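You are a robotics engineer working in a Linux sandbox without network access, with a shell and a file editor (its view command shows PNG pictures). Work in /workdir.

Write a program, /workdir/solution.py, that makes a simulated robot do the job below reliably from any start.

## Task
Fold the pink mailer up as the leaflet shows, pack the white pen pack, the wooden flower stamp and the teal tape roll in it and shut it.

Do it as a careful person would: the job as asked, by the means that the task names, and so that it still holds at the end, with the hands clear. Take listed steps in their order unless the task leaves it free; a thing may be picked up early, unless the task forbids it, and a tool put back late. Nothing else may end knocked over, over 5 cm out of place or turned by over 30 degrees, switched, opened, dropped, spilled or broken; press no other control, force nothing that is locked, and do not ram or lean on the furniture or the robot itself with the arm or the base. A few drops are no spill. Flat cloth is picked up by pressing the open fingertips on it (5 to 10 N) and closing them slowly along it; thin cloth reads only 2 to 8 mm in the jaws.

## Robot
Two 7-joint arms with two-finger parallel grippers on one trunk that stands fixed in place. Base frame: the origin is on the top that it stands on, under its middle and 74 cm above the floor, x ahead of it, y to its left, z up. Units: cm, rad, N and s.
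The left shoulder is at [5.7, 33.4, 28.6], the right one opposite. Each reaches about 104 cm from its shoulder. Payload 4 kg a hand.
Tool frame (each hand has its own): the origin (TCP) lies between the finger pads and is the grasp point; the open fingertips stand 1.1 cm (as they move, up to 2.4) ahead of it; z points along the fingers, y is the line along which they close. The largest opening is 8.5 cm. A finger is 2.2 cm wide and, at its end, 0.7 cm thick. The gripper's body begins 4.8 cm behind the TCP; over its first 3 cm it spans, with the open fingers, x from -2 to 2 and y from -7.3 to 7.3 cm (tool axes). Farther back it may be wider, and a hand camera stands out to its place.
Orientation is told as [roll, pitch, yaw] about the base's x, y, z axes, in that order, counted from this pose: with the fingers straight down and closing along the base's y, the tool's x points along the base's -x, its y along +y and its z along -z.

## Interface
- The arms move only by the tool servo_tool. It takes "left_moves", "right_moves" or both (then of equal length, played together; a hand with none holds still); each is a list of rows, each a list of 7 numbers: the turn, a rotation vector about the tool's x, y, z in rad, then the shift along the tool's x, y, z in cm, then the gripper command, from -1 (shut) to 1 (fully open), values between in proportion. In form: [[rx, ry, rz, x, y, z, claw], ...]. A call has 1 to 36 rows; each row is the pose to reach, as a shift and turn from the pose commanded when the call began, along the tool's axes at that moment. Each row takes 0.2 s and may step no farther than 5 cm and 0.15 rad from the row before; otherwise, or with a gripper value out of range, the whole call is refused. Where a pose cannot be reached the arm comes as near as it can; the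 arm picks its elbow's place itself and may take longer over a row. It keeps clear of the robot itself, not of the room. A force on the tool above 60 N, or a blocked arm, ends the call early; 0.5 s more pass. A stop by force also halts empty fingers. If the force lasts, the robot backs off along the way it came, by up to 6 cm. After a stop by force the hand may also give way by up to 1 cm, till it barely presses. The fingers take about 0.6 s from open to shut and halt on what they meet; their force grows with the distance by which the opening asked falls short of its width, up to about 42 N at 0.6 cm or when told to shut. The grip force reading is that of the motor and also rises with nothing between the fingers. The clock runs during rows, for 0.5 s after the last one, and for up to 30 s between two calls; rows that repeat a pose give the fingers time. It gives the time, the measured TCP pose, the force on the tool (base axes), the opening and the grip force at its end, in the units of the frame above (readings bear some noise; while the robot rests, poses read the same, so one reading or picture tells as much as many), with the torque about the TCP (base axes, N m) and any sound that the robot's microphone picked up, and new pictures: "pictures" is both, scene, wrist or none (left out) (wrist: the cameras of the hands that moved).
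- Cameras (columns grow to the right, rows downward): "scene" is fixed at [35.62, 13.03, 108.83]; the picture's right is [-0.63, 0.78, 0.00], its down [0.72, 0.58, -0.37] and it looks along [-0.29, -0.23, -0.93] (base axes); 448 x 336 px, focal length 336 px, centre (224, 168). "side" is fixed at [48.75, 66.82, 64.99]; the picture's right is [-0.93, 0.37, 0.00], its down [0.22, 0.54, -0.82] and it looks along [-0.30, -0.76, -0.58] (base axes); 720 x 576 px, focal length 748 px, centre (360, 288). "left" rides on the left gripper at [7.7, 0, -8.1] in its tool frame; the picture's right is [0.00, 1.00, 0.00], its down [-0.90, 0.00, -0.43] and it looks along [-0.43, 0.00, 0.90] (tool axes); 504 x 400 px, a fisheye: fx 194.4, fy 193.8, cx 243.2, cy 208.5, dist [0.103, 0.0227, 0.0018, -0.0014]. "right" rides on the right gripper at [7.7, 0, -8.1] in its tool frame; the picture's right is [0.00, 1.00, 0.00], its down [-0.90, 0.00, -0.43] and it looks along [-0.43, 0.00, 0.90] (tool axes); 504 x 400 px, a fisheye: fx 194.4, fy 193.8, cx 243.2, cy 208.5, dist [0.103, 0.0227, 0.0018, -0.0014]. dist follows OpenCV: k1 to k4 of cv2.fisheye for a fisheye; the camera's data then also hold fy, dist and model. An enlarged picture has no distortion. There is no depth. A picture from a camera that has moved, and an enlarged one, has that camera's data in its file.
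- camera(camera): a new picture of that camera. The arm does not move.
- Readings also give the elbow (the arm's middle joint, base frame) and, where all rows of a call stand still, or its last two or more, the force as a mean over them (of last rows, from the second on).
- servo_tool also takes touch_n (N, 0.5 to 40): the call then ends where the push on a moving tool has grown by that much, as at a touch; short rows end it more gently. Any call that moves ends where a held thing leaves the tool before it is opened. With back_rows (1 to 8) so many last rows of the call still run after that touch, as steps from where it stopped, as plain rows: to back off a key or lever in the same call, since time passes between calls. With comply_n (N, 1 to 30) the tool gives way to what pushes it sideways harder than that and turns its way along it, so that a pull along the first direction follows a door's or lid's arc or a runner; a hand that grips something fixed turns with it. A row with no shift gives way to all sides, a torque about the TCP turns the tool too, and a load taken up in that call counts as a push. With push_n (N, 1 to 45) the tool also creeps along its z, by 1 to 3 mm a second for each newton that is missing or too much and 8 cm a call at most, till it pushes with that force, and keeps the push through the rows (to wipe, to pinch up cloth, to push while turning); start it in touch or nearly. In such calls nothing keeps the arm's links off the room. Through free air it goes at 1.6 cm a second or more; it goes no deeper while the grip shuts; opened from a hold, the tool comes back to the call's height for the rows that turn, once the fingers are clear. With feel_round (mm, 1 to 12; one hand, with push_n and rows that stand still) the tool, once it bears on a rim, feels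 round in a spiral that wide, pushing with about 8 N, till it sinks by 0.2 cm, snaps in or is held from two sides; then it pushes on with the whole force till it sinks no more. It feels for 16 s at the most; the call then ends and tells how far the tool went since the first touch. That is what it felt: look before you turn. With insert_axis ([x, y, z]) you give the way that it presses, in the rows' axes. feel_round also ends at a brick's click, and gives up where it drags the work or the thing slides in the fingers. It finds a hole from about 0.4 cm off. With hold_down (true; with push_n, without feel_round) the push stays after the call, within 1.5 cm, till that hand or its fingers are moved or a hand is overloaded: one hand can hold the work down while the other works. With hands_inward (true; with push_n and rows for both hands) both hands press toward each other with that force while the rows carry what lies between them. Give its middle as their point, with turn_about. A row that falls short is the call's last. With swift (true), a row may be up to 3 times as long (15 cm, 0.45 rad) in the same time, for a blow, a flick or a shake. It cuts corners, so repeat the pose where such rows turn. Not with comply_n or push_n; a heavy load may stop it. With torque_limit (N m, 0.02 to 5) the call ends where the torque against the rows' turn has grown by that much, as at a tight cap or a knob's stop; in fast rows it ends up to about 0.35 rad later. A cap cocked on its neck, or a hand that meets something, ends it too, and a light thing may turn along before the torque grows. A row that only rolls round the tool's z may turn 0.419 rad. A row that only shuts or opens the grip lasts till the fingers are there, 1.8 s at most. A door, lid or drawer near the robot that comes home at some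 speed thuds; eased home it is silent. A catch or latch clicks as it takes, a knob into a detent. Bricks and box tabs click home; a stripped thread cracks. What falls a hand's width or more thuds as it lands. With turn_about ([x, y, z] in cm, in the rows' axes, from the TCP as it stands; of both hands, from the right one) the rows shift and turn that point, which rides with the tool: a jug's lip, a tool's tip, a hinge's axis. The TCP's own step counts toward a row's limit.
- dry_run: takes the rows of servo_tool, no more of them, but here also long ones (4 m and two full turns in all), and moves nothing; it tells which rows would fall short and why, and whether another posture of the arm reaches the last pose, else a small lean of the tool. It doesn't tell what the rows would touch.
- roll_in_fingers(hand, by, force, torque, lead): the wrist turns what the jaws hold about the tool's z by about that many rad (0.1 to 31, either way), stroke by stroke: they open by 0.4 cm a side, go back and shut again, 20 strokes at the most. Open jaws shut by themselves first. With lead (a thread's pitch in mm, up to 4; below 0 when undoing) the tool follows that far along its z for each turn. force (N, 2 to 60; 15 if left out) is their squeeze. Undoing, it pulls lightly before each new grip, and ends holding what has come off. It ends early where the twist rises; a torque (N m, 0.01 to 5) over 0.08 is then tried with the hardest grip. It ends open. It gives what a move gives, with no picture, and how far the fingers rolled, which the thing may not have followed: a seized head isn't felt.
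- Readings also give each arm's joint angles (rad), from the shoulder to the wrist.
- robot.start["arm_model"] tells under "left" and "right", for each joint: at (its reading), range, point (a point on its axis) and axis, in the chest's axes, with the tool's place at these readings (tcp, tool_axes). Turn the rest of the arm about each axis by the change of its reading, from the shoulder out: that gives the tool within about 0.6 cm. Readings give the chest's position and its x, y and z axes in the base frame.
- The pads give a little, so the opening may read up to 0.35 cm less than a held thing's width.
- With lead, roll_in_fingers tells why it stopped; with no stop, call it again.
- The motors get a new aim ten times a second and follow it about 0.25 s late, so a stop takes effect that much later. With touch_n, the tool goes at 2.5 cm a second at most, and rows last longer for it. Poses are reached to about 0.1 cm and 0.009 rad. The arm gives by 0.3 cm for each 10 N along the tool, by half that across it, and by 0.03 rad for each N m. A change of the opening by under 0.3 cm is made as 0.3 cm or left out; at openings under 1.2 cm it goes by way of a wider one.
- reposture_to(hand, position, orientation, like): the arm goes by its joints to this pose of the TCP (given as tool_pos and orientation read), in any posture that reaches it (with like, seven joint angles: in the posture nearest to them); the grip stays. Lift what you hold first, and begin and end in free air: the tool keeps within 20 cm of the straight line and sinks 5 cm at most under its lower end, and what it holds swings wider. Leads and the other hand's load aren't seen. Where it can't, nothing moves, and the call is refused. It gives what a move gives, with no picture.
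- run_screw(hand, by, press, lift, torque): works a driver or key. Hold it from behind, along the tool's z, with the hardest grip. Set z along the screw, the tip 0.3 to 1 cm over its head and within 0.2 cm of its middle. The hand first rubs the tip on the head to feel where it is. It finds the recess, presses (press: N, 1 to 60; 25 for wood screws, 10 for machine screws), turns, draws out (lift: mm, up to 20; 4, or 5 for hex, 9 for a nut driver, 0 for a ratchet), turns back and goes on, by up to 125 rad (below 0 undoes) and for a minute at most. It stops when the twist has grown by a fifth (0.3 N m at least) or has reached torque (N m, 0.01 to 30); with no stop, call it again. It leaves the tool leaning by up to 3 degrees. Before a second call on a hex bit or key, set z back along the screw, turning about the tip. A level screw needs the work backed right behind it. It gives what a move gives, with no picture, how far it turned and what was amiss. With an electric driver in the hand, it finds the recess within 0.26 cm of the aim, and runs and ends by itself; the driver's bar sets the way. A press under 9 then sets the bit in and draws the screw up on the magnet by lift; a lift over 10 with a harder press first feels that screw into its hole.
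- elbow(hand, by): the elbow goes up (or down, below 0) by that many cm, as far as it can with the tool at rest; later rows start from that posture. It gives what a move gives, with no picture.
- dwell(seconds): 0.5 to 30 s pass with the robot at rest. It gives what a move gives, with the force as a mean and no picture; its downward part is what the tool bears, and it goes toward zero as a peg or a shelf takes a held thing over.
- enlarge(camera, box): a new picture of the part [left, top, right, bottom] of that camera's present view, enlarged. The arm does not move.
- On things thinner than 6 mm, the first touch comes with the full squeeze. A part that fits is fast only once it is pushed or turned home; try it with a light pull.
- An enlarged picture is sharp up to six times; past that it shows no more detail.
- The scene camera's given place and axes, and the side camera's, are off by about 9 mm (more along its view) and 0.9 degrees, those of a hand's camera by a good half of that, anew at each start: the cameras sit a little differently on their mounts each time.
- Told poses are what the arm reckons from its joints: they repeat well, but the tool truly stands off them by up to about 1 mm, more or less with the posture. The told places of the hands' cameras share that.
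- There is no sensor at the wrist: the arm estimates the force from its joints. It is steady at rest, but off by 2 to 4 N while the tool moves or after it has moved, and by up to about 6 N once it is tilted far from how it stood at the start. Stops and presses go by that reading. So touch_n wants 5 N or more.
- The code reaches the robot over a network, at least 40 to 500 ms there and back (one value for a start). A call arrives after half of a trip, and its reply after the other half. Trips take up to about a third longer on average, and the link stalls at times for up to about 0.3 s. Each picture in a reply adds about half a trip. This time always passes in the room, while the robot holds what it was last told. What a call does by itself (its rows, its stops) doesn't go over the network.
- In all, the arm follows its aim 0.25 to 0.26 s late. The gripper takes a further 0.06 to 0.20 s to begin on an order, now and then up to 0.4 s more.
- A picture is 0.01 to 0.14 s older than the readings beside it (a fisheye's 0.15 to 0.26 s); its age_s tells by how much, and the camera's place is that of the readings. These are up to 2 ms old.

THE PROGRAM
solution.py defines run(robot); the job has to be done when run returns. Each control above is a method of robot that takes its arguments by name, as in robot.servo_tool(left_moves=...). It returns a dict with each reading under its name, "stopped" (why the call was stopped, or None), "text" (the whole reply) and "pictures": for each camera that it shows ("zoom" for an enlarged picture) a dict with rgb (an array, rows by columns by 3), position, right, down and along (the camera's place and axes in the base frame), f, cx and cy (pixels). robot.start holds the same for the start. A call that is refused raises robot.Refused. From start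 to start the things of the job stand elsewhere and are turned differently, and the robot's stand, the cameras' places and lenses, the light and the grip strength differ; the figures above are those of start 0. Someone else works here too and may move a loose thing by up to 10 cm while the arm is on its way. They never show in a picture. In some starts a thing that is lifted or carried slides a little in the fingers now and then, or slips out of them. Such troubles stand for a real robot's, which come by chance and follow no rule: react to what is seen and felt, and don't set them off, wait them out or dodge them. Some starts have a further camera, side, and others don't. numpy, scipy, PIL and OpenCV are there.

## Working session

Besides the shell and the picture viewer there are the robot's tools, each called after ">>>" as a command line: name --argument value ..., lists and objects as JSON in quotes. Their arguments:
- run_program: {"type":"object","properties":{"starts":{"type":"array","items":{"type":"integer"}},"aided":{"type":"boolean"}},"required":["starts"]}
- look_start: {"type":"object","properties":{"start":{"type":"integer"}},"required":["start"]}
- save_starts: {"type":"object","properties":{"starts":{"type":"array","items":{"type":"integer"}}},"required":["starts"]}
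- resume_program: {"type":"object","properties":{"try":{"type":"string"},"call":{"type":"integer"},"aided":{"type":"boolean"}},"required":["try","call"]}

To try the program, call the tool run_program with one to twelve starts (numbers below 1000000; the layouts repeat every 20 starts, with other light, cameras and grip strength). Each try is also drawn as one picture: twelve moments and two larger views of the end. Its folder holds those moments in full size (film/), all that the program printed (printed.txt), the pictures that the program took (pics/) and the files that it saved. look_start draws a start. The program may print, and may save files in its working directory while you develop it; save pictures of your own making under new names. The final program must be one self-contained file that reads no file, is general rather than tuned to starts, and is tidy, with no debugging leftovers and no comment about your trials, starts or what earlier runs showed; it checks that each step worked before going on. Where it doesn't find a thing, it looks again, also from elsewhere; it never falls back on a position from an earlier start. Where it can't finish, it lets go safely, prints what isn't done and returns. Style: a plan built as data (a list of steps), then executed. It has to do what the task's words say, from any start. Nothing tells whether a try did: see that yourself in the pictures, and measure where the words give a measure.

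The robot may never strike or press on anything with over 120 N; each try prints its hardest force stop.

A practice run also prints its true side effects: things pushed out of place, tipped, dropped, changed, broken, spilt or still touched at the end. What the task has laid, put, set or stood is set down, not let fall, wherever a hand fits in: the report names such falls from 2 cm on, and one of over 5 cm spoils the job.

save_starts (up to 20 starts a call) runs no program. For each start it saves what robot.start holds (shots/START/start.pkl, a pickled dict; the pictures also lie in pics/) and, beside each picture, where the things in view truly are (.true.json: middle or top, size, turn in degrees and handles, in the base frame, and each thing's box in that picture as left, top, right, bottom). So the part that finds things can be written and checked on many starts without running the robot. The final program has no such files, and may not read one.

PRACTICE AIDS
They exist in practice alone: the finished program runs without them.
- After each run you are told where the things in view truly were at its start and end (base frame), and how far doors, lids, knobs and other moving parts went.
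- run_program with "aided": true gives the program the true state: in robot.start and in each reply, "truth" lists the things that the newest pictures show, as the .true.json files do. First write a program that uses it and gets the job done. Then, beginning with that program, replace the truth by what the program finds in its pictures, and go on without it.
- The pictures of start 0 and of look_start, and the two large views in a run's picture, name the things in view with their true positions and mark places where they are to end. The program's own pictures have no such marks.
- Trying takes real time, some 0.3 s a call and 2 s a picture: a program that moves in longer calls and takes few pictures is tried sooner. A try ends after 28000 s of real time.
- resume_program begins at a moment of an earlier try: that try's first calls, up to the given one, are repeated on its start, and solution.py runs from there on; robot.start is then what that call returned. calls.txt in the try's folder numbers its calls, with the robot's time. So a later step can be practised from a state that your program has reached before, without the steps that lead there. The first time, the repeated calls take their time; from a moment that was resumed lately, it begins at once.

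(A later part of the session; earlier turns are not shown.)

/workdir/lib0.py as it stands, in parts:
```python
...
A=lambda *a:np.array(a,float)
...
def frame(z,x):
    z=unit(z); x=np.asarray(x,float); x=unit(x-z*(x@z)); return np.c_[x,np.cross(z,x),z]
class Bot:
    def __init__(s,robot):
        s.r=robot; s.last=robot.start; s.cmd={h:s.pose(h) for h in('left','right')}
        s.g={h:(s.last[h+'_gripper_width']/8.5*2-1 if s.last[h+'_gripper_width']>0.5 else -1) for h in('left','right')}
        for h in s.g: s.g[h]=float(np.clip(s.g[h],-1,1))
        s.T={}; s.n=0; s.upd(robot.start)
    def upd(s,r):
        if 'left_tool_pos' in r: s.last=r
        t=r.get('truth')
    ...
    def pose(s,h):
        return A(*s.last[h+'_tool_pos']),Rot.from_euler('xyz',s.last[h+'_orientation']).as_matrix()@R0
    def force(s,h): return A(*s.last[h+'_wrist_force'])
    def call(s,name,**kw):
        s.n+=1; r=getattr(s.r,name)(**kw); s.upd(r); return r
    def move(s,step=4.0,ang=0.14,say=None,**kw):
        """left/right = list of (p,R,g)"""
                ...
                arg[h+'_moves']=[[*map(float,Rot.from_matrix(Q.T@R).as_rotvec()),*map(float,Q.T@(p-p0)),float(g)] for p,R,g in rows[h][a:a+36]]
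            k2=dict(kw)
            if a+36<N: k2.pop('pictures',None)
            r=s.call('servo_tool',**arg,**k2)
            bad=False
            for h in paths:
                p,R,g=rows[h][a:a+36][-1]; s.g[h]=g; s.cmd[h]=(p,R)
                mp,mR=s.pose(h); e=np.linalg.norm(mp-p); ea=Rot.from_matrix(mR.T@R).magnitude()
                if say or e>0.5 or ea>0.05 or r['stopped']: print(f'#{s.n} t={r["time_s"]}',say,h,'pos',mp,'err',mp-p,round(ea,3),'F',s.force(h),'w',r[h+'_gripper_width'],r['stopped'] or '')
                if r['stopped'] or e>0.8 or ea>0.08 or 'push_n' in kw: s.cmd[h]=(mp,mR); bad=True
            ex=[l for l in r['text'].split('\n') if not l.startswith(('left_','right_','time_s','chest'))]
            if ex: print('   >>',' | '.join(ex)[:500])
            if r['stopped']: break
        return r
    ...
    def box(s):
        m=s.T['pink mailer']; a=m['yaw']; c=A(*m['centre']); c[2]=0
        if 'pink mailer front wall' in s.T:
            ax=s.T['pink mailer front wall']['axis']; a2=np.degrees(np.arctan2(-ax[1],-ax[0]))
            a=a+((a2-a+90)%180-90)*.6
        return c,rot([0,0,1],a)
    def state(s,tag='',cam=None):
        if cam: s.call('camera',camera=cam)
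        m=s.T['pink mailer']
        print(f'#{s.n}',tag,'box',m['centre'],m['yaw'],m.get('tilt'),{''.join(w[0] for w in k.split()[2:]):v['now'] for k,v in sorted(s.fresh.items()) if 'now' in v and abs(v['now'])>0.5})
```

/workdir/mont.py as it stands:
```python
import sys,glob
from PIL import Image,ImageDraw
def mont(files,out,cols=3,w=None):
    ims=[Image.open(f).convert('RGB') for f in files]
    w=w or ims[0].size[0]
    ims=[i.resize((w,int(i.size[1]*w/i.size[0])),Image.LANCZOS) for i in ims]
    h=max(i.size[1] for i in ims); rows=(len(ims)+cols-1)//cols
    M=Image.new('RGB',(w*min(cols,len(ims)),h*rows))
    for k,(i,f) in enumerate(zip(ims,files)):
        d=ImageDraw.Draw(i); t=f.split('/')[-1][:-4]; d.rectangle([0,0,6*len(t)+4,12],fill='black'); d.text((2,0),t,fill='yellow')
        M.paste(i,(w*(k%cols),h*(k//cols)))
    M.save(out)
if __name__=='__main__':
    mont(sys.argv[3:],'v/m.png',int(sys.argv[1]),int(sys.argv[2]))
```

>>> run_program --starts '[2]' --aided true

```text
start 2: the program ran to its end; ended at 16 s after 9 calls; force stops 0; side effects: mailer is still touched; picture: runs/003_start2/film.png
truly, at the start (base frame, cm): pink mailer middle [22.9, -7.5, 0.2], turned 24.0 degrees; white pen pack middle [39.6, 27.8, 1.8], turned 35.0 degrees; pink mailer inside top [22.7, -7.1, 0.3], turned 24.0 degrees; wooden flower stamp middle [45.2, 16.2, 1.8], turned 125.0 degrees; teal tape roll middle [52.5, 11.8, 1.7], turned 35.0 degrees; pink mailer right inner wall middle [41.9, 1.0, 0.2], turned to 0.0 degrees (shut 90.0, open 0.0); pink mailer right wall top middle [38.4, -0.6, 0.2], turned to 0.0 degrees (shut 90.0, open 0.0); pink mailer right front ear middle [36.7, -10.8, 0.2], turned to -0.0 degrees (shut 90.0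, open 0.0); pink mailer right outer wall middle [34.7, -2.2, 0.2], turned to -0.0 degrees (shut 90.0, open 0.0); order board middle [44.1, 21.2, 0.5], turned 35.0 degrees; pink mailer right back ear middle [29.6, 5.0, 0.2], turned to 0.0 degrees (shut 90.0, open 0.0); pink mailer front wall middle [26.5, -15.5, 0.2], turned to -0.0 degrees (shut 90.0, open 0.0); pink mailer back wall middle [19.3, 0.5, 0.2], turned to -0.0 degrees (shut 90.0, open 0.0); pink mailer right lid wing middle [25.7, 12.8, 0.2], turned to 0.0 degrees (shut 90.0, open 0.0); yellow t-shirt middle [26.4, 45.7, 2.2], its own corners (two of the hem, then the upper outer ends) [[31.6, 43.8, 0.3], [25.7, 45.6, 0.2], [28.5, 52.4, 0.1], [21.4, 34.5, 0.1]], the middle of its top edge [20.7, 46.5, 0.2], 22% lying open; pink mailer left front ear middle [16.1, -20.0, 0.2], turned to -0.0 degrees (shut 90.0, open 0.0)
truly, at the end (base frame, cm): pink mailer middle [22.9, -7.7, 0.2], turned 24.0 degrees; white pen pack middle [39.6, 27.8, 1.8], turned 35.0 degrees; pink mailer inside top [22.7, -7.3, 0.3], turned 24.0 degrees; wooden flower stamp middle [45.2, 16.2, 1.8], turned 125.0 degrees; teal tape roll middle [52.5, 11.8, 1.7], turned 35.0 degrees; pink mailer front wall middle [26.4, -15.7, 0.2], turned to 0.0 degrees (shut 90.0, open 0.0); pink mailer right outer wall middle [34.7, -2.4, 0.2], turned to 0.0 degrees (shut 90.0, open 0.0); pink mailer back wall middle [19.3, 0.4, 0.2], turned to 0.0 degrees (shut 90.0, open 0.0); pink mailer right back ear middle [29.6, 4.8, 0.2], turned to 0.0 degrees (shut 90.0, open 0.0); pink mailer left front ear middle [16.1, -20.2, 0.2], turned to 0.0 degrees (shut 90.0, open 0.0); pink mailer right front ear middle [36.7, -11.0, 0.2], turned to 0.0 degrees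 (shut 90.0, open 0.0); pink mailer right wall top middle [38.4, -0.8, 0.2], turned to -0.0 degrees (shut 90.0, open 0.0); pink mailer right inner wall middle [41.9, 0.8, 0.2], turned to -0.0 degrees (shut 90.0, open 0.0); pink mailer left outer wall middle [11.0, -13.0, 0.2], turned to 0.0 degrees (shut 90.0, open 0.0); pink mailer lid middle [15.8, 8.2, 0.2], turned to -0.0 degrees (shut 90.0, open 0.0); pink mailer left back ear middle [9.0, -4.4, 0.2], turned to 0.0 degrees (shut 90.0, open 0.0)
truly, parts that move: pink mailer right inner wall turns from 90 (shut) to 0 (open) degrees: 0 at the start, 0 to 0 on the way, -0 at the end; pink mailer right wall top turns from 90 (shut) to 0 (open) degrees: 0 at the start, 0 to 0 on the way, -0 at the end; pink mailer right front ear turns from 90 (shut) to 0 (open) degrees: -0 at the start, -0 to -0 on the way, 0 at the end; pink mailer right outer wall turns from 90 (shut) to 0 (open) degrees: -0 at the start, -0 to -0 on the way, 0 at the end; pink mailer right back ear turns from 90 (shut) to 0 (open) degrees: 0 at the start, 0 to 0 on the way, 0 at the end; pink mailer front wall turns from 90 (shut) to 0 (open) degrees: -0 at the start, -0 to -0 on the way, 0 at the end; pink mailer back wall turns from 90 (shut) to 0 (open) degrees: -0 at the start, -0 to -0 on the way, 0 at the end; pink mailer right lid wing turns from 90 (shut) to 0 (open) degrees: 0 at the start, 0 to 0 on the way, 0 at the end
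iler inside', 'top': [22.7, -7.3, 0.3], 'size': [14.2, 7.6], 'yaw': 24.0}, {'name': 'wooden flower stamp', 'centre': [45.2, 16.2, 1.8], 'size': [3.8, 5.0, 1.8], 'yaw': 125.0, 'tilt': 0, 'foot_top_z': [0.9, 2.7]}, {'name': 'teal tape roll', 'centre': [52.5, 11.8, 1.7], 'size': [4.4, 4.4, 1.6], 'yaw': 35.0, 'tilt': 0, 'foot_top_z': [0.9, 2.5]}, {'name': 'pink mailer front wall', 'centre': [26.4, -15.7, 0.2], 'moves': 'turns', 'axis': [-0.91, -0.41, 0.0], 'pivot': [25.0, -12.4, 0.2], 'now': 0.0, 'shut_open': [90.0, 0.0]}, {'name': 'pink mailer right outer wall', 'centre': [34.7, -2.4, 0.2], 'moves': 'turns', 'axis': [0.41, -0.91, 0.0], 'pivot': [31.4, -3.9, 0.2], 'now': 0.0, 'shut_open': [90.0, 0.0]}, {'name': 'pink mailer back wall', 'centre': [19.3, 0.4, 0.2], 'moves': 'turns', 'axis': [0.91, 0.41, 0.0], 'pivot': [20.8, -3.0, 0.2], 'now': 0.0, 'shut_open': [90.0, 0.0]}, {'name': 'pink mailer right back ear', 'centre': [29.6, 4.8, 0.2], 'handles': [[31.3, 5.1, 0.2]], 'moves': 'turns', 'axis': [0.41, -0.91, 0.0], 'pivot': [27.5, 4.1, 0.2], 'now': 0.0, 'shut_open': [90.0, 0.0]}, {'name': 'pink mailer left front ear', 'centre': [16.1, -20.2, 0.2], 'handles': [[14.4, -20.5, 0.2]], 'moves': 'turns', 'axis': [-0.41, 0.91, 0.0], 'pivot': [18.3, -19.5, 0.2], 'now': 0.0, 'shut_open': [90.0, 0.0]}, {'name': 'pink mailer right front ear', 'centre': [36.7, -11.0, 0.2], 'handles': [[38.1, -10.0, 0.2]], 'moves': 'turns', 'axis': [0.41, -0.91, 0.0], 'pivot': [34.7, -12.1, 0.2], 'now': 0.0, 'shut_open': [90.0, 0.0]}, {'name': 'pink mailer right wall top', 'centre': [38.4, -0.8, 0.2], 'moves': 'turns', 'axis': [0.41, -0.91, 0.0], 'pivot': [38.1, -0.9, 0.2], 'now': -0.0, 'shut_open': [90.0, 0.0]}, {'name': 'pink mailer right inner wall', 'centre': [41.9, 0.8, 0.2], 'handles': [[44.5, 2.0, 0.2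]], 'moves': 'turns', 'axis': [0.41, -0.91, 0.0], 'pivot': [38.7, -0.6, 0.2], 'now': -0.0, 'shut_open': [90.0, 0.0]}, {'name': 'pink mailer left outer wall', 'centre': [11.0, -13.0, 0.2], 'moves': 'turns', 'axis': [-0.41, 0.91, 0.0], 'pivot': [14.3, -11.5, 0.2], 'now': 0.0, 'shut_open': [90.0, 0.0]}, {'name': 'pink mailer lid', 'centre': [15.8, 8.2, 0.2], 'moves': 'turns', 'axis': [0.91, 0.41, 0.0], 'pivot': [17.8, 3.7, 0.2], 'now': -0.0, 'shut_open': [90.0, 0.0]}, {'name': 'pink mailer left back ear', 'centre': [9.0, -4.4, 0.2], 'handles': [[7.7, -5.4, 0.2]], 'moves': 'turns', 'axis': [-0.41, 0.91, 0.0], 'pivot': [11.0, -3.2, 0.2], 'now': 0.0, 'shut_open': [90.0, 0.0]}], 'pictures': {}}
```

```bash
cd /workdir; d=$(ls -d runs/* | tail -1); cat $d/printed.txt; ls $d/pics/*.png
```

```text
dict_keys(['stopped', 'text', 'time_s', 'left_tool_pos', 'left_orientation', 'left_wrist_force', 'left_ft_torque', 'left_gripper_width', 'left_grip_force', 'left_joint angles', 'left_elbow', 'right_tool_pos', 'right_orientation', 'right_wrist_force', 'right_ft_torque', 'right_gripper_width', 'right_grip_force', 'right_joint angles', 'right_elbow', 'chest position', 'chest axes', 'truth', 'pictures', 'arm_model'])
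<class 'list'>
#1 t=3.0 r right pos [ 41.98 -25.01  25.  ] err [-0.02 -0.01  0.  ] 0.006 F [-0.2  0.3  0.5] w 0.0 
   >> right joints allow a turn about the tool's z of: [5.585, -1.745]
#2 t=6.1 r right pos [ 41.99 -24.93  25.01] err [-0.01  0.07  0.01] 0.004 F [-0.4 -0.3 -0.6] w 0.0 
   >> right joints allow a turn about the tool's z of: [4.014, -3.316]
#3 t=8.9 a left pos [26.93 -4.9  12.22] err [-0.05  0.05  0.04] 0.005 F [-0.6  1.5 -1.8] w 0.0 
#3 t=8.9 a right pos [ 26.59 -23.14  12.27] err [-0.03 -0.    0.  ] 0.004 F [0.1 0.3 1.9] w 0.0 
   >> left joints allow a turn about the tool's z of: [1.92, -6.283] | right joints allow a turn about the tool's z of: [3.316, -6.283]
time_s: 8.9
left_tool_pos: [26.93, -4.9, 12.22]
left_orientation: [-0.4, 0.169, -0.066]
left_wrist_force: [-0.6, 1.5, -1.8]
left_ft_torque: [-0.43, -0.04, 0.22]
left_gripper_width: 0.0
left_grip_force: 26.4
left_joint angles: [0.052, 0.798, -1.124, 2.03, 0.656, 0.548, 1.693]
left_elbow: [35.7, 32.4, 58.4]
right_tool_pos: [26.59, -23.14, 12.27]
right_orientation: [0.002, -0.335, 1.988]
right_wrist_force: [0.1, 0.3, 1.9]
right_ft_torque: [-0.03, -0.03, 0.17]
right_gripper_width: 0.0
right_grip_force: 23.8
right_joint angles: [0.333, 0.25, 0.377, 2.428, -0.604, 0.733, -0.607]
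right_elbow: [16.19, -30.07, 69.28]
left joints allow a turn about the tool's z of: [1.92, -6.283]
right joints allow a turn about the tool's z of: [3.316, -6.283]
chest position: [-0.01, -0.0, 28.58]
chest axes: [[1.0, -0.0001, 0.0], [0.0001, 1.0, 0.0], [0.0, 0.0, 1.0]]
#4 t=10.2 a left pos [26.93 -4.91  3.69] err [-0.05  0.04  0.01] 0.006 F [ 0.5  1.1 -1.1] w 0.0 
#4 t=10.2 a right pos [ 26.6  -23.08   4.22] err [-0.02  0.06 -0.05] 0.004 F [-0.8  1.3  1.6] w 0.0 
   >> left joints allow a turn about the tool's z of: [1.92, -6.283] | right joints allow a turn about the tool's z of: [3.316, -5.76]
#5 t=12.0 hold left pos [26.76 -5.38  2.72] err [-0.22 -0.43 -0.96] 0.007 F [-0.8  5.1  9.2] w 0.0 
   >> left joints allow a turn about the tool's z of: [1.92, -6.283]
time_s: 12.0
left_tool_pos: [26.76, -5.38, 2.72]
left_orientation: [-0.403, 0.163, -0.064]
left_wrist_force: [-0.8, 5.1, 9.2]
left_mean force: [-0.35, 3.47, 5.42]
left_still pressing with: 12
left_ft_torque: [-0.28, -0.27, 0.15]
left_gripper_width: 0.0
left_grip_force: 26.3
left_joint angles: [0.253, 0.899, -0.794, 2.093, 0.85, 0.248, 1.583]
left_elbow: [37.79, 25.5, 55.22]
right_tool_pos: [26.62, -23.08, 4.3]
right_orientation: [0.0, -0.335, 1.992]
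right_wrist_force: [-0.8, 0.6, 1.8]
right_mean force: [-0.84, 0.69, 1.72]
right_ft_torque: [-0.23, -0.17, 0.14]
right_gripper_width: 0.0
right_grip_force: 24.1
right_joint angles: [0.173, 0.538, 0.201, 2.506, -1.042, 0.475, -0.124]
right_elbow: [27.41, -29.79, 64.68]
left joints allow a turn about the tool's z of: [1.92, -6.283]
chest position: [-0.01, -0.0, 28.58]
chest axes: [[1.0, 0.0, 0.0001], [0.0, 1.0, 0.0], [-0.0001, 0.0, 1.0]]
#6 t=14.8 touch right pos [ 26.55 -23.08   2.61] err [-0.07  0.06  1.34] 0.002 F [-0.2 -0.4  1.8] w 0.0 stopped in row 11 (right hand): the force on the tool changed by as much as was asked; the commanded pose now lies on the row's line, as far along as the tool got
   >> right joints allow a turn about the tool's z of: [3.316, -5.76] | stopped in row 11 (right hand): the force on the tool changed by as much as was asked; the commanded pose now lies on the row's line, as far along as the tool got
time_s: 14.8
left_tool_pos: [26.77, -5.46, 2.72]
left_orientation: [-0.403, 0.163, -0.064]
left_wrist_force: [-1.4, 5.9, 10.3]
left_still pressing with: 12
left_ft_torque: [-0.23, -0.35, 0.3]
left_gripper_width: 0.0
left_grip_force: 26.2
left_joint angles: [0.255, 0.899, -0.794, 2.089, 0.85, 0.248, 1.583]
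left_elbow: [37.79, 25.52, 55.11]
right_tool_pos: [26.55, -23.08, 2.61]
right_orientation: [0.0, -0.335, 1.992]
right_wrist_force: [-0.2, -0.4, 1.8]
right_ft_torque: [-0.08, -0.1, 0.21]
right_gripper_width: 0.0
right_grip_force: 24.1
right_joint angles: [0.12, 0.602, 0.131, 2.515, -1.171, 0.414, 0.009]
right_elbow: [29.8, -30.71, 63.2]
right joints allow a turn about the tool's z of: [3.316, -5.76]
chest position: [-0.01, -0.0, 28.58]
chest axes: [[1.0, 0.0, 0.0001], [0.0, 1.0, 0.0], [-0.0001, 0.0, 1.0]]
stopped in row 11 (right hand): the force on the tool changed by as much as was asked; the commanded pose now lies on the row's line, as far along as the tool got
#7  box [22.9, -7.7, 0.2] 24.0 0 {}
24.10145616531372
#8 t=15.9 up right pos [ 26.68 -23.14   3.73] err [ 0.06 -0.   -0.04] 0.004 F [-1.1  0.5  0.5] w 0.0 
   >> right joints allow a turn about the tool's z of: [3.316, -5.76]
dict_keys(['stopped', 'text', 'time_s', 'left_tool_pos', 'left_orientation', 'left_wrist_force', 'left_still pressing with', 'left_ft_torque', 'left_gripper_width', 'left_grip_force', 'left_joint angles', 'left_elbow', 'right_tool_pos', 'right_orientation', 'right_wrist_force', 'right_ft_torque', 'right_gripper_width', 'right_grip_force', 'right_joint angles', 'right_elbow', "right joints allow a turn about the tool's z of", 'chest position', 'chest axes', 'truth', 'pictures'])
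{'stopped': None, 'text': 'every row is in reach', 'every row is in reach': '', 'truth': [{'name': 'pink mailer', 'centre': [22.9, -7.7, 0.2], 'size': [18.6, 10.3, 0.3], 'yaw': 24.0, 'tilt': 0, 'foot_top_z': [0.0, 0.3]}, {'name': 'white pen pack', 'centre': [39.6, 27.8, 1.8], 'size': [4.4, 14.8, 1.7], 'yaw': 35.0, 'tilt': 0, 'foot_top_z': [0.9, 2.6]}, {'name': 'pink mailer inside', 'top': [22.7, -7.3, 0.3], 'size': [14.2, 7.6], 'yaw': 24.0}, {'name': 'wooden flower stamp', 'centre': [45.2, 16.2, 1.8], 'size': [3.8, 5.0, 1.8], 'yaw': 125.0, 'tilt': 0, 'foot_top_z': [0.9, 2.7]}, {'name': 'teal tape roll', 'centre': [52.5, 11.8, 1.7], 'size': [4.4, 4.4, 1.6], 'yaw': 35.0, 'tilt': 0, 'foot_top_z': [0.9, 2.5]}, {'name': 'pink mailer front wall', 'centre': [26.4, -15.7, 0.2], 'moves': 'turns', 'axis': [-0.91, -0.41, 0.0], 'pivot': [25.0, -12.4, 0.2], 'now': 0.0, 'shut_open': [90.0, 0.0]}, {'name': 'pink mailer right outer wall', 'centre': [34.7, -2.4, 0.2], 'moves': 'turns', 'axis': [0.41, -0.91, 0.0], 'pivot': [31.4, -3.9, 0.2], 'now': 0.0, 'shut_open': [90.0, 0.0]}, {'name': 'pink mailer back wall', 'centre': [19.3, 0.4, 0.2], 'moves': 'turns', 'axis': [0.91, 0.41, 0.0], 'pivot': [20.8, -3.0, 0.2], 'now': 0.0, 'shut_open': [90.0, 0.0]}, {'name': 'pink mailer right back ear', 'centre': [29.6, 4.8, 0.2], 'handles': [[31.3, 5.1, 0.2]], 'moves': 'turns', 'axis': [0.41, -0.91, 0.0], 'pivot': [27.5, 4.1, 0.2], 'now': 0.0, 'shut_open': [90.0, 0.0]}, {'name': 'pink mailer left front ear', 'centre': [16.1, -20.2, 0.2], 'handles': [[14.4, -20.5, 0.2]], 'moves': 'turns', 'axis': [-0.41, 0.91, 0.0], 'pivot': [18.3, -19.5, 0.2], 'now': 0.0, 'shut_open': [90.0, 0.0]}, {'name': 'pink mailer right front ear', 'centre': [36.7, -11.0, 0.2], 'handles': [[38.1, -10.0, 0.2]], 'moves': 'turns', 'axis':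 [0.41, -0.91, 0.0], 'pivot': [34.7, -12.1, 0.2], 'now': 0.0, 'shut_open': [90.0, 0.0]}, {'name': 'pink mailer right wall top', 'centre': [38.4, -0.8, 0.2], 'moves': 'turns', 'axis': [0.41, -0.91, 0.0], 'pivot': [38.1, -0.9, 0.2], 'now': -0.0, 'shut_open': [90.0, 0.0]}, {'name': 'pink mailer right inner wall', 'centre': [41.9, 0.8, 0.2], 'handles': [[44.5, 2.0, 0.2]], 'moves': 'turns', 'axis': [0.41, -0.91, 0.0], 'pivot': [38.7, -0.6, 0.2], 'now': -0.0, 'shut_open': [90.0, 0.0]}, {'name': 'pink mailer left outer wall', 'centre': [11.0, -13.0, 0.2], 'moves': 'turns', 'axis': [-0.41, 0.91, 0.0], 'pivot': [14.3, -11.5, 0.2], 'now': 0.0, 'shut_open': [90.0, 0.0]}, {'name': 'pink mailer lid', 'centre': [15.8, 8.2, 0.2], 'moves': 'turns', 'axis': [0.91, 0.41, 0.0], 'pivot': [17.8, 3.7, 0.2], 'now': -0.0, 'shut_open': [90.0, 0.0]}, {'name': 'pink mailer left back ear', 'centre': [9.0, -4.4, 0.2], 'handles': [[7.7, -5.4, 0.2]], 'moves': 'turns', 'axis': [-0.41, 0.91, 0.0], 'pivot': [11.0, -3.2, 0.2], 'now': 0.0, 'shut_open': [90.0, 0.0]}], 'pictures': {}}
runs/003_start2/pics/000_left.png
runs/003_start2/pics/000_right.png
runs/003_start2/pics/000_scene.png
runs/003_start2/pics/000_side.png
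runs/003_start2/pics/004_scene.png
runs/003_start2/pics/009_side.png
runs/003_start2/pics/010_right.png
runs/003_start2/pics/010_scene.png
```

```bash
cd /workdir; python3 - <<'E'
s=open('lib0.py').read()
s=s.replace("class Bot:","_log=open('log.txt','w')\nimport builtins\ndef print(*a): builtins.print(*a,file=_log,flush=True)\nclass Bot:")
s=s.replace("('left_','right_','time_s','chest')","('left_','right_','time_s','chest','left joints','right joints','stopped in')")
s=s.replace("r['stopped'] or '')","(r['stopped'] or '')[:110])")
open('lib0.py','w').write(s)
E
cat > last.sh <<'E'
d=$(ls -d runs/* | tail -1); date; echo $d; cat $d/log.txt | cut -c1-260; tail -5 $d/printed.txt | cut -c1-300
E
cat > e1.py <<'E'
def run(robot):
    b=Bot(robot); b.state('',cam='side')
    c,M=b.box(); W=lambda *p:c+M@A(*p); D=lambda *p:M@A(*p); L=lambda p:M.T@(p-c)
    Rr=frame(D(0,0,-1),D(0,-1,0))
    # leading bottom edge of the finger block
    edge=lambda p,R:(p-R@A(-1.1,0,2.4),R,-1)
    b.move(right=edge(W(-3,-13.2,1),Rr),say='a')
    b.move(right=edge(W(-3,-13.2,0.05),Rr),step=.4,say='a')
    b.move(right=edge(W(-3,-11.8,0.05),Rr),step=.1,touch_n=5,say='touch')
    p,R=b.pose('right'); e=L(p+R@A(-1.1,0,2.4)); print('edge',e)
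    b.state('touch',cam='side')
    r=-e[1]-5.15-0.05
    arc=lambda a,r:edge(W(-3,-5.15-r*np.cos(np.radians(a)),0.05+r*np.sin(np.radians(a))),Rr)
    b.move(right=[arc(a,r) for a in range(0,21,2)],say='arc20',pictures='wrist')
    b.state('20',cam='side')
    b.move(right=[arc(a,r) for a in range(20,46,5)],say='arc45',pictures='wrist')
    b.state('45',cam='side')
E
cat lib0.py e1.py > solution.py
```

```text
(no output)
```

>>> resume_program --try "003_start2" --call 8 --aided true

```text
start 2: the program ran to its end; ended at 33 s after 9 calls; force stops 0; side effects: mailer is still touched; picture: runs/004_start2/film.png
truly, at the start (base frame, cm): pink mailer middle [22.9, -7.5, 0.2], turned 24.0 degrees; white pen pack middle [39.6, 27.8, 1.8], turned 35.0 degrees; pink mailer inside top [22.7, -7.1, 0.3], turned 24.0 degrees; wooden flower stamp middle [45.2, 16.2, 1.8], turned 125.0 degrees; teal tape roll middle [52.5, 11.8, 1.7], turned 35.0 degrees; pink mailer right inner wall middle [41.9, 1.0, 0.2], turned to 0.0 degrees (shut 90.0, open 0.0); pink mailer right wall top middle [38.4, -0.6, 0.2], turned to 0.0 degrees (shut 90.0, open 0.0); pink mailer right front ear middle [36.7, -10.8, 0.2], turned to -0.0 degrees (shut 90.0, open 0.0); pink mailer right outer wall middle [34.7, -2.2, 0.2], turned to -0.0 degrees (shut 90.0, open 0.0); order board middle [44.1, 21.2, 0.5], turned 35.0 degrees; pink mailer right back ear middle [29.6, 5.0, 0.2], turned to 0.0 degrees (shut 90.0, open 0.0); pink mailer front wall middle [26.5, -15.5, 0.2], turned to -0.0 degrees (shut 90.0, open 0.0); pink mailer back wall middle [19.3, 0.5, 0.2], turned to -0.0 degrees (shut 90.0, open 0.0); pink mailer right lid wing middle [25.7, 12.8, 0.2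], turned to 0.0 degrees (shut 90.0, open 0.0); yellow t-shirt middle [26.4, 45.7, 2.2], its own corners (two of the hem, then the upper outer ends) [[31.6, 43.8, 0.3], [25.7, 45.6, 0.2], [28.5, 52.4, 0.1], [21.4, 34.5, 0.1]], the middle of its top edge [20.7, 46.5, 0.2], 22% lying open; pink mailer left front ear middle [16.1, -20.0, 0.2], turned to -0.0 degrees (shut 90.0, open 0.0)
truly, at the end (base frame, cm): pink mailer middle [22.9, -7.7, 0.2], turned 24.0 degrees; white pen pack middle [39.6, 27.8, 1.8], turned 35.0 degrees; pink mailer inside top [22.7, -7.3, 0.3], turned 24.0 degrees; wooden flower stamp middle [45.2, 16.2, 1.8], turned 125.0 degrees; teal tape roll middle [52.5, 11.8, 1.7], turned 35.0 degrees; pink mailer front wall middle [26.4, -15.7, 0.2], turned to 1.3 degrees (shut 90.0, open 0.0); pink mailer right outer wall middle [34.7, -2.4, 0.2], turned to 0.0 degrees (shut 90.0, open 0.0); pink mailer back wall middle [19.3, 0.4, 0.2], turned to 0.0 degrees (shut 90.0, open 0.0); pink mailer right back ear middle [29.7, 4.8, 0.2], turned to 0.0 degrees (shut 90.0, open 0.0); pink mailer left front ear middle [16.0, -20.2, 0.2], turned to 0.0 degrees (shut 90.0, open 0.0); pink mailer right front ear middle [36.7, -11.1, 0.2], turned to 0.0 degrees (shut 90.0, open 0.0); pink mailer right wall top middle [38.4, -0.8, 0.2], turned to -0.0 degrees (shut 90.0, open 0.0); pink mailer right inner wall middle [41.9, 0.7, 0.2], turned to -0.0 degrees (shut 90.0, open 0.0); pink mailer left outer wall middle [11.0, -13.0, 0.2], turned to 0.0 degrees (shut 90.0, open 0.0); pink mailer lid middle [15.8, 8.3, 0.2], turned to -0.0 degrees (shut 90.0, open 0.0); pink mailer left back ear middle [9.0, -4.4, 0.2], turned to 0.0 degrees (shut 90.0, open 0.0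)
truly, parts that move: pink mailer right inner wall turns from 90 (shut) to 0 (open) degrees: 0 at the start, 0 to 0 on the way, -0 at the end; pink mailer right wall top turns from 90 (shut) to 0 (open) degrees: 0 at the start, 0 to 0 on the way, -0 at the end; pink mailer right front ear turns from 90 (shut) to 0 (open) degrees: -0 at the start, -0 to -0 on the way, 0 at the end; pink mailer right outer wall turns from 90 (shut) to 0 (open) degrees: -0 at the start, -0 to -0 on the way, 0 at the end; pink mailer right back ear turns from 90 (shut) to 0 (open) degrees: 0 at the start, 0 to 0 on the way, 0 at the end; pink mailer front wall turns from 90 (shut) to 0 (open) degrees: -0 at the start, -0 to 1.3 on the way, 1.3 at the end; pink mailer back wall turns from 90 (shut) to 0 (open) degrees: -0 at the start, -0 to -0 on the way, 0 at the end; pink mailer right lid wing turns from 90 (shut) to 0 (open) degrees: 0 at the start, 0 to 0 on the way, 0 at the end
```

```bash
cd /workdir; sh last.sh; d=$(ls -d runs/* | tail -1); ls $d $d/pics; cat $d/calls.txt; python3 mont.py 2 640 $(ls $d/pics/*.png | tail -4)
```

```text
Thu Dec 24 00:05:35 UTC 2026
runs/004_start2
#1  box [22.9, -7.7, 0.2] 24.0 0 {}
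#2 t=23.2 a right pos [ 26.04 -21.99   3.43] err [ 0.03 -0.01  0.03] 0.007 F [-0.1  0.2 -0.5] w 0.0 
#3 t=24.6 a right pos [ 26.17 -21.89   2.57] err [0.16 0.09 0.12] 0.011 F [-0.7  0.3 -0.6] w 0.0 
#4 t=27.7 touch right pos [ 25.77 -21.13   2.56] err [ 0.33 -0.43  0.11] 0.009 F [-1.2  0.3  0. ] w 0.0 stopped in row 12 (right hand): the force on the tool changed by as much as was asked; the commanded pose now 
edge [ -2.9  -12.33   0.16]
#5 touch box [22.9, -7.7, 0.2] 24.0 0 {}
#6 t=30.8 arc20 right pos [ 25.51 -20.78   4.86] err [ 0.05 -0.03 -0.03] 0.003 F [ 0.4  1.6 -0.6] w 0.0 
#7 20 box [22.9, -7.7, 0.2] 24.0 0 {'fw': 1.3}
#8 t=33.0 arc45 right pos [ 24.76 -19.24   7.48] err [-0.02 -0.01 -0.01] 0.003 F [-0.8 -0.2 -0.9] w 0.0 
#9 45 box [22.9, -7.7, 0.2] 24.0 0 {'fw': 1.3}
runs/004_start2:
calls.txt
film
film.png
log.txt
pics
printed.txt
solution.py

runs/004_start2/pics:
011_right.json
011_right.png
011_scene.json
011_scene.png
012_side.json
012_side.png
017_side.json
017_side.png
018_right.json
018_right.png
020_side.json
020_side.png
021_right.json
021_right.png
022_side.json
022_side.png
1 3.0 s servo_tool
2 6.1 s servo_tool
3 8.9 s servo_tool
4 10.2 s servo_tool
5 12.0 s servo_tool
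6 14.8 s servo_tool
7 15.0 s camera
8 15.9 s servo_tool
9 16.2 s camera
10 23.2 s servo_tool
11 24.6 s servo_tool
12 27.7 s servo_tool
13 27.9 s camera
14 30.8 s servo_tool
15 31.0 s camera
16 33.0 s servo_tool
17 33.1 s camera
```

View /workdir/v/m.png

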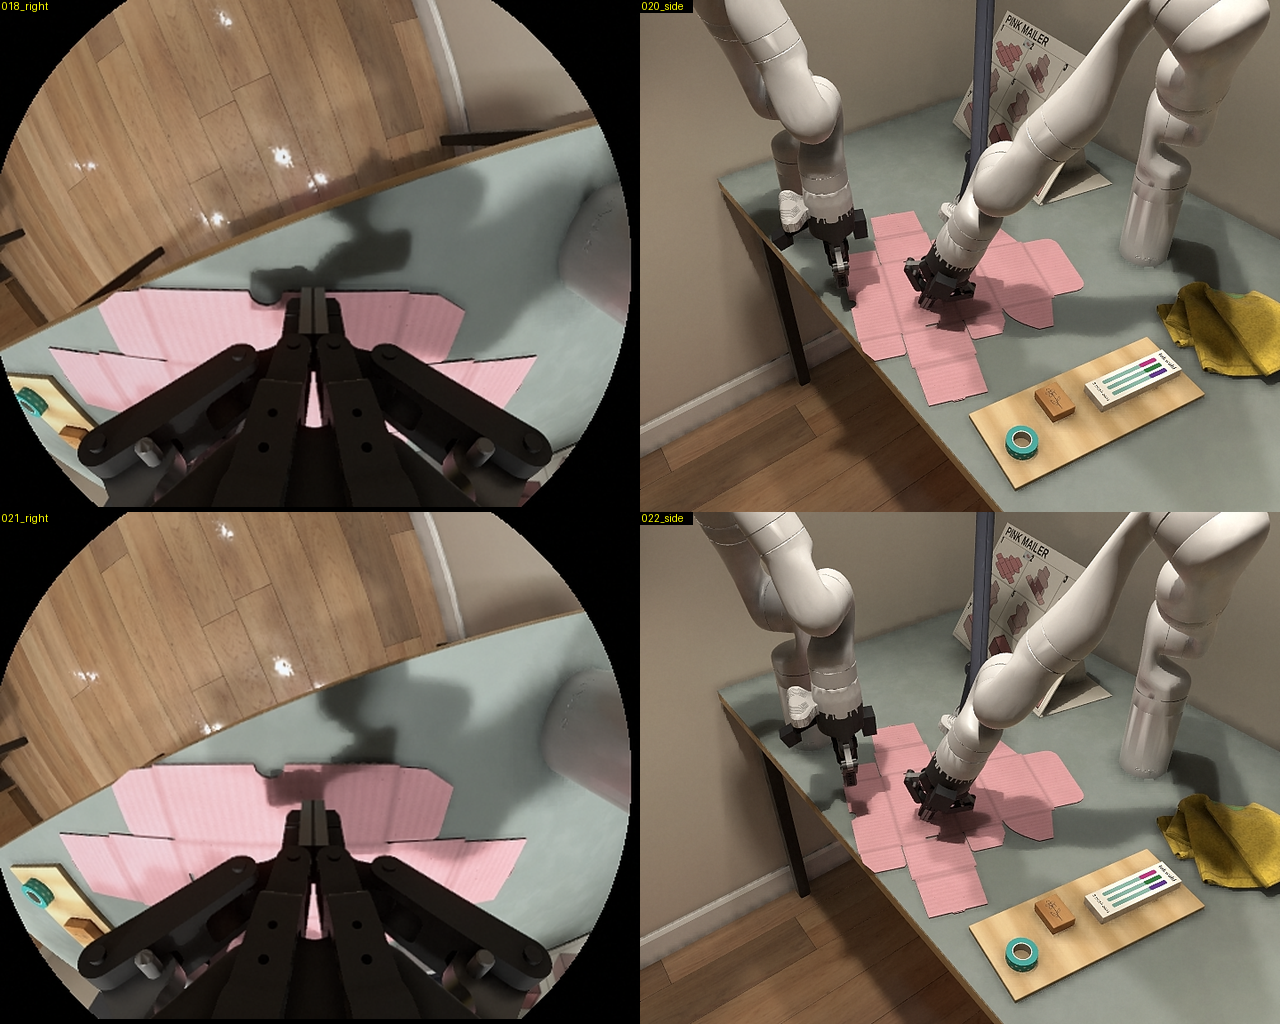

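```bash
cd /workdir; cat > e1.py <<'E'
def run(robot):
    t0=time.time()
    b=Bot(robot); b.state('',cam='side')
    c,M=b.box(); W=lambda *p:c+M@A(*p); D=lambda *p:M@A(*p); L=lambda p:M.T@(p-c)
    Rr=frame(D(0,0,-1),D(0,-1,0))
    edge=lambda p,R:(p-R@A(-1.1,0,2.4),R,-1)
    def where():
        p,R=b.pose('right'); return L(p+R@A(-1.1,0,2.4))
    u=3
    b.move(right=edge(W(u,-13.2,1),Rr),say='a')
    b.move(right=edge(W(u,-13.2,0.03),Rr),step=.4,say='a')
    b.move(right=edge(W(u,-11.8,0.03),Rr),step=.1,touch_n=5,say='touch')
    e=where(); print('edge',e); b.state('touch')
    try:
        b.move(right=[(None,)]*3+[edge(W(u,e[1],z),Rr) for z in np.arange(.1,2.5,.2)],push_n=5,insert_axis=[-1,0,0],say='pushaxis'); print(where()); b.state('pa')
    except robot.Refused as x:
        print('refused',x)
        r=-e[1]-5.15-0.2
        arc=lambda a,r:edge(W(u,-5.15-r*np.cos(np.radians(a)),0.03+r*np.sin(np.radians(a))),Rr)
        b.move(right=[arc(0,r)],say='arc0');b.state()
        b.move(right=[arc(a,r) for a in range(0,7,1)],say='arc6');b.state()
        b.move(right=[arc(a,r) for a in range(6,21,2)],say='arc20');b.state()
    print(time.time()-t0)
    b.move(right=edge(W(u,-14,2.5),Rr),say='away'); b.state('away')
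    b.call('dwell',seconds=2); b.state('later',cam='side')
    print(time.time()-t0)
E
cat lib0.py e1.py > solution.py
```

```text
(no output)
```

>>> resume_program --try "003_start2" --call 8 --aided true

```text
start 2: the program ran to its end; ended at 29 s after 8 calls; force stops 0; side effects: mailer is still touched; picture: runs/005_start2/film.png
truly, at the start (base frame, cm): pink mailer middle [22.9, -7.5, 0.2], turned 24.0 degrees; white pen pack middle [39.6, 27.8, 1.8], turned 35.0 degrees; pink mailer inside top [22.7, -7.1, 0.3], turned 24.0 degrees; wooden flower stamp middle [45.2, 16.2, 1.8], turned 125.0 degrees; teal tape roll middle [52.5, 11.8, 1.7], turned 35.0 degrees; pink mailer right inner wall middle [41.9, 1.0, 0.2], turned to 0.0 degrees (shut 90.0, open 0.0); pink mailer right wall top middle [38.4, -0.6, 0.2], turned to 0.0 degrees (shut 90.0, open 0.0); pink mailer right front ear middle [36.7, -10.8, 0.2], turned to -0.0 degrees (shut 90.0, open 0.0); pink mailer right outer wall middle [34.7, -2.2, 0.2], turned to -0.0 degrees (shut 90.0, open 0.0); order board middle [44.1, 21.2, 0.5], turned 35.0 degrees; pink mailer right back ear middle [29.6, 5.0, 0.2], turned to 0.0 degrees (shut 90.0, open 0.0); pink mailer front wall middle [26.5, -15.5, 0.2], turned to -0.0 degrees (shut 90.0, open 0.0); pink mailer back wall middle [19.3, 0.5, 0.2], turned to -0.0 degrees (shut 90.0, open 0.0); pink mailer right lid wing middle [25.7, 12.8, 0.2], turned to 0.0 degrees (shut 90.0, open 0.0); yellow t-shirt middle [26.4, 45.7, 2.2], its own corners (two of the hem, then the upper outer ends) [[31.6, 43.8, 0.3], [25.7, 45.6, 0.2], [28.5, 52.4, 0.1], [21.4, 34.5, 0.1]], the middle of its top edge [20.7, 46.5, 0.2], 22% lying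 open; pink mailer left front ear middle [16.1, -20.0, 0.2], turned to -0.0 degrees (shut 90.0, open 0.0)
truly, at the end (base frame, cm): pink mailer middle [22.9, -7.7, 0.2], turned 24.0 degrees; white pen pack middle [39.6, 27.8, 1.8], turned 35.0 degrees; pink mailer inside top [22.7, -7.3, 0.3], turned 24.0 degrees; wooden flower stamp middle [45.2, 16.2, 1.8], turned 125.0 degrees; teal tape roll middle [52.5, 11.8, 1.7], turned 35.0 degrees; pink mailer front wall middle [26.4, -15.7, 0.2], turned to 0.0 degrees (shut 90.0, open 0.0); pink mailer right outer wall middle [34.7, -2.4, 0.2], turned to 0.0 degrees (shut 90.0, open 0.0); pink mailer back wall middle [19.3, 0.3, 0.2], turned to 0.0 degrees (shut 90.0, open 0.0); pink mailer right back ear middle [29.6, 4.8, 0.2], turned to 0.0 degrees (shut 90.0, open 0.0); pink mailer right front ear middle [36.7, -11.0, 0.2], turned to 0.0 degrees (shut 90.0, open 0.0); pink mailer right wall top middle [38.4, -0.8, 0.2], turned to -0.0 degrees (shut 90.0, open 0.0); pink mailer left front ear middle [16.1, -20.2, 0.2], turned to 0.0 degrees (shut 90.0, open 0.0); pink mailer right inner wall middle [41.9, 0.8, 0.2], turned to -0.0 degrees (shut 90.0, open 0.0); pink mailer left outer wall middle [11.0, -13.0, 0.2], turned to 0.0 degrees (shut 90.0, open 0.0); pink mailer lid middle [15.8, 8.2, 0.2], turned to -0.0 degrees (shut 90.0, open 0.0); pink mailer left back ear middle [9.0, -4.4, 0.2], turned to 0.0 degrees (shut 90.0, open 0.0)
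truly, parts that move: pink mailer right inner wall turns from 90 (shut) to 0 (open) degrees: 0 at the start, 0 to 0 on the way, -0 at the end; pink mailer right wall top turns from 90 (shut) to 0 (open) degrees: 0 at the start, 0 to 0 on the way, -0 at the end; pink mailer right front ear turns from 90 (shut) to 0 (open) degrees: -0 at the start, -0 to -0 on the way, 0 at the end; pink mailer right outer wall turns from 90 (shut) to 0 (open) degrees: -0 at the start, -0 to -0 on the way, 0 at the end; pink mailer right back ear turns from 90 (shut) to 0 (open) degrees: 0 at the start, 0 to 0 on the way, 0 at the end; pink mailer front wall turns from 90 (shut) to 0 (open) degrees: -0 at the start, -0 to -0 on the way, 0 at the end; pink mailer back wall turns from 90 (shut) to 0 (open) degrees: -0 at the start, -0 to -0 on the way, 0 at the end; pink mailer right lid wing turns from 90 (shut) to 0 (open) degrees: 0 at the start, 0 to 0 on the way, 0 at the end
```

```bash
cd /workdir; sh last.sh
```

```text
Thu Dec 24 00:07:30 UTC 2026
runs/005_start2
#1  box [22.9, -7.7, 0.2] 24.0 0 {}
#2 t=17.6 a right pos [ 31.44 -19.46   3.43] err [-0.05  0.06  0.03] 0.01 F [-1.1 -0.3  0.2] w 0.0 
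#3 t=19.1 a right pos [ 31.46 -19.53   2.47] err [-0.03 -0.01  0.04] 0.01 F [0.2 0.5 0. ] w 0.0 
#4 t=22.1 touch right pos [ 31.1  -18.82   2.43] err [ 0.18 -0.58  0.  ] 0.008 F [ 0.6 -0.4 -0.1] w 0.0 stopped in row 12 (right hand): the force on the tool changed by as much as was asked; the commanded pose now 
edge [  2.93 -12.38   0.04]
#4 touch box [22.9, -7.7, 0.2] 24.0 0 {}
#5 t=25.7 pushaxis right pos [ 30.92 -18.09   4.68] err [-0.23  0.69 -0.02] 0.004 F [ 0.3 -0.6 -1. ] w 0.0 
[  3.06 -11.66   2.28]
#5 pa box [22.9, -7.7, 0.2] 24.0 0 {}
24.904814958572388
#6 t=26.6 away right pos [ 31.71 -20.28   4.97] err [-0.11 -0.03  0.07] 0.004 F [-0.4  1.5 -0.2] w 0.0 
#6 away box [22.9, -7.7, 0.2] 24.0 0 {}
#8 later box [22.9, -7.7, 0.2] 24.0 0 {}
33.23541736602783
```

```bash
cd /workdir; cat > e1.py <<'E'
def run(robot):
    t0=time.time()
    b=Bot(robot); b.state('',cam='side')
    c,M=b.box(); W=lambda *p:c+M@A(*p); D=lambda *p:M@A(*p); L=lambda p:M.T@(p-c)
    def trial(Rr,off,g,u,dep):
        edge=lambda p,R=Rr:(p-R@off,R,g)
        def where():
            p,R=b.pose('right'); print('   at',L(p+R@off),'F',M.T@b.force('right'),'FL',M.T@b.force('left'),b.T['pink mailer front wall']['now']); return L(p+R@off)
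        b.move(right=edge(W(u,-13.2,2.5)))
        b.move(right=edge(W(u,-13.0,0.4)))
        b.move(right=edge(W(u,-13.0,-0.5)),step=.1,touch_n=5); z=where()[2]+.02
        b.move(right=edge(W(u,-11.8,z)),step=.1,touch_n=5)
        e=where()
        r=-e[1]-5.15-dep
        arc=lambda a,r:edge(W(u,-5.15-r*np.cos(np.radians(a)),z+r*np.sin(np.radians(a))),Rr)
        for a in (0,1,2,4,8,14):
            b.move(right=[arc(a,r)],step=.2); where()
        b.move(right=edge(W(u,-14,2.5),Rr)); b.state('away')
    trial(frame(D(0,0,-1),D(0,-1,0)),A(-1.1,0,2.4),-1,3,.2)
    b.move(right=(b.cmd['right'][0]+A(0,0,3),None,None))
    trial(frame(D(0,.12,-1),D(-1,0,0)),A(0,4.26,1.1)*A(1,np.sign(frame(D(0,.12,-1),D(-1,0,0))[:,1]@D(0,-1,0)),1),1,-3,.2)
    b.state('later',cam='side')
    print(time.time()-t0)
E
cat lib0.py e1.py > solution.py
```

```text
(no output)
```

>>> resume_program --try "003_start2" --call 8 --aided true

```text
start 2: the program ran to its end; ended at 55 s after 25 calls; force stops 0; side effects: mailer is still touched; picture: runs/006_start2/film.png
truly, at the start (base frame, cm): pink mailer middle [22.9, -7.5, 0.2], turned 24.0 degrees; white pen pack middle [39.6, 27.8, 1.8], turned 35.0 degrees; pink mailer inside top [22.7, -7.1, 0.3], turned 24.0 degrees; wooden flower stamp middle [45.2, 16.2, 1.8], turned 125.0 degrees; teal tape roll middle [52.5, 11.8, 1.7], turned 35.0 degrees; pink mailer right inner wall middle [41.9, 1.0, 0.2], turned to 0.0 degrees (shut 90.0, open 0.0); pink mailer right wall top middle [38.4, -0.6, 0.2], turned to 0.0 degrees (shut 90.0, open 0.0); pink mailer right front ear middle [36.7, -10.8, 0.2], turned to -0.0 degrees (shut 90.0, open 0.0); pink mailer right outer wall middle [34.7, -2.2, 0.2], turned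 to -0.0 degrees (shut 90.0, open 0.0); order board middle [44.1, 21.2, 0.5], turned 35.0 degrees; pink mailer right back ear middle [29.6, 5.0, 0.2], turned to 0.0 degrees (shut 90.0, open 0.0); pink mailer front wall middle [26.5, -15.5, 0.2], turned to -0.0 degrees (shut 90.0, open 0.0); pink mailer back wall middle [19.3, 0.5, 0.2], turned to -0.0 degrees (shut 90.0, open 0.0); pink mailer right lid wing middle [25.7, 12.8, 0.2], turned to 0.0 degrees (shut 90.0, open 0.0); yellow t-shirt middle [26.4, 45.7, 2.2], its own corners (two of the hem, then the upper outer ends) [[31.6, 43.8, 0.3], [25.7, 45.6, 0.2], [28.5, 52.4, 0.1], [21.4, 34.5, 0.1]], the middle of its top edge [20.7, 46.5, 0.2], 22% lying open; pink mailer left front ear middle [16.1, -20.0, 0.2], turned to -0.0 degrees (shut 90.0, open 0.0)
truly, at the end (base frame, cm): pink mailer middle [22.9, -7.7, 0.2], turned 24.0 degrees; white pen pack middle [39.6, 27.8, 1.8], turned 35.0 degrees; pink mailer inside top [22.7, -7.4, 0.3], turned 24.0 degrees; wooden flower stamp middle [45.2, 16.2, 1.8], turned 125.0 degrees; teal tape roll middle [52.5, 11.8, 1.7], turned 35.0 degrees; pink mailer front wall middle [26.4, -15.7, 0.2], turned to 0.1 degrees (shut 90.0, open 0.0); pink mailer right outer wall middle [34.7, -2.4, 0.2], turned to 0.0 degrees (shut 90.0, open 0.0); pink mailer left front ear middle [16.1, -20.2, 0.2], turned to 0.0 degrees (shut 90.0, open 0.0); pink mailer back wall middle [19.3, 0.3, 0.2], turned to 0.0 degrees (shut 90.0, open 0.0); pink mailer right back ear middle [29.6, 4.8, 0.2], turned to 0.0 degrees (shut 90.0, open 0.0); pink mailer right front ear middle [36.7, -11.1, 0.2], turned to 0.0 degrees (shut 90.0, open 0.0); pink mailer right wall top middle [38.4, -0.8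, 0.2], turned to -0.0 degrees (shut 90.0, open 0.0); pink mailer left outer wall middle [11.0, -13.0, 0.2], turned to 0.0 degrees (shut 90.0, open 0.0); pink mailer right inner wall middle [41.9, 0.7, 0.2], turned to -0.0 degrees (shut 90.0, open 0.0); pink mailer lid middle [15.8, 8.2, 0.2], turned to -0.0 degrees (shut 90.0, open 0.0); pink mailer left wall top middle [7.3, -14.6, 0.2], turned to -0.0 degrees (shut 90.0, open 0.0)
truly, parts that move: pink mailer right inner wall turns from 90 (shut) to 0 (open) degrees: 0 at the start, 0 to 0 on the way, -0 at the end; pink mailer right wall top turns from 90 (shut) to 0 (open) degrees: 0 at the start, 0 to 0 on the way, -0 at the end; pink mailer right front ear turns from 90 (shut) to 0 (open) degrees: -0 at the start, -0 to -0 on the way, 0 at the end; pink mailer right outer wall turns from 90 (shut) to 0 (open) degrees: -0 at the start, -0 to -0 on the way, 0 at the end; pink mailer right back ear turns from 90 (shut) to 0 (open) degrees: 0 at the start, 0 to 0 on the way, 0 at the end; pink mailer front wall turns from 90 (shut) to 0 (open) degrees: -0 at the start, -0 to 11.6 on the way, 0.1 at the end; pink mailer back wall turns from 90 (shut) to 0 (open) degrees: -0 at the start, -0 to -0 on the way, 0 at the end; pink mailer right lid wing turns from 90 (shut) to 0 (open) degrees: 0 at the start, 0 to 0 on the way, 0 at the end
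```

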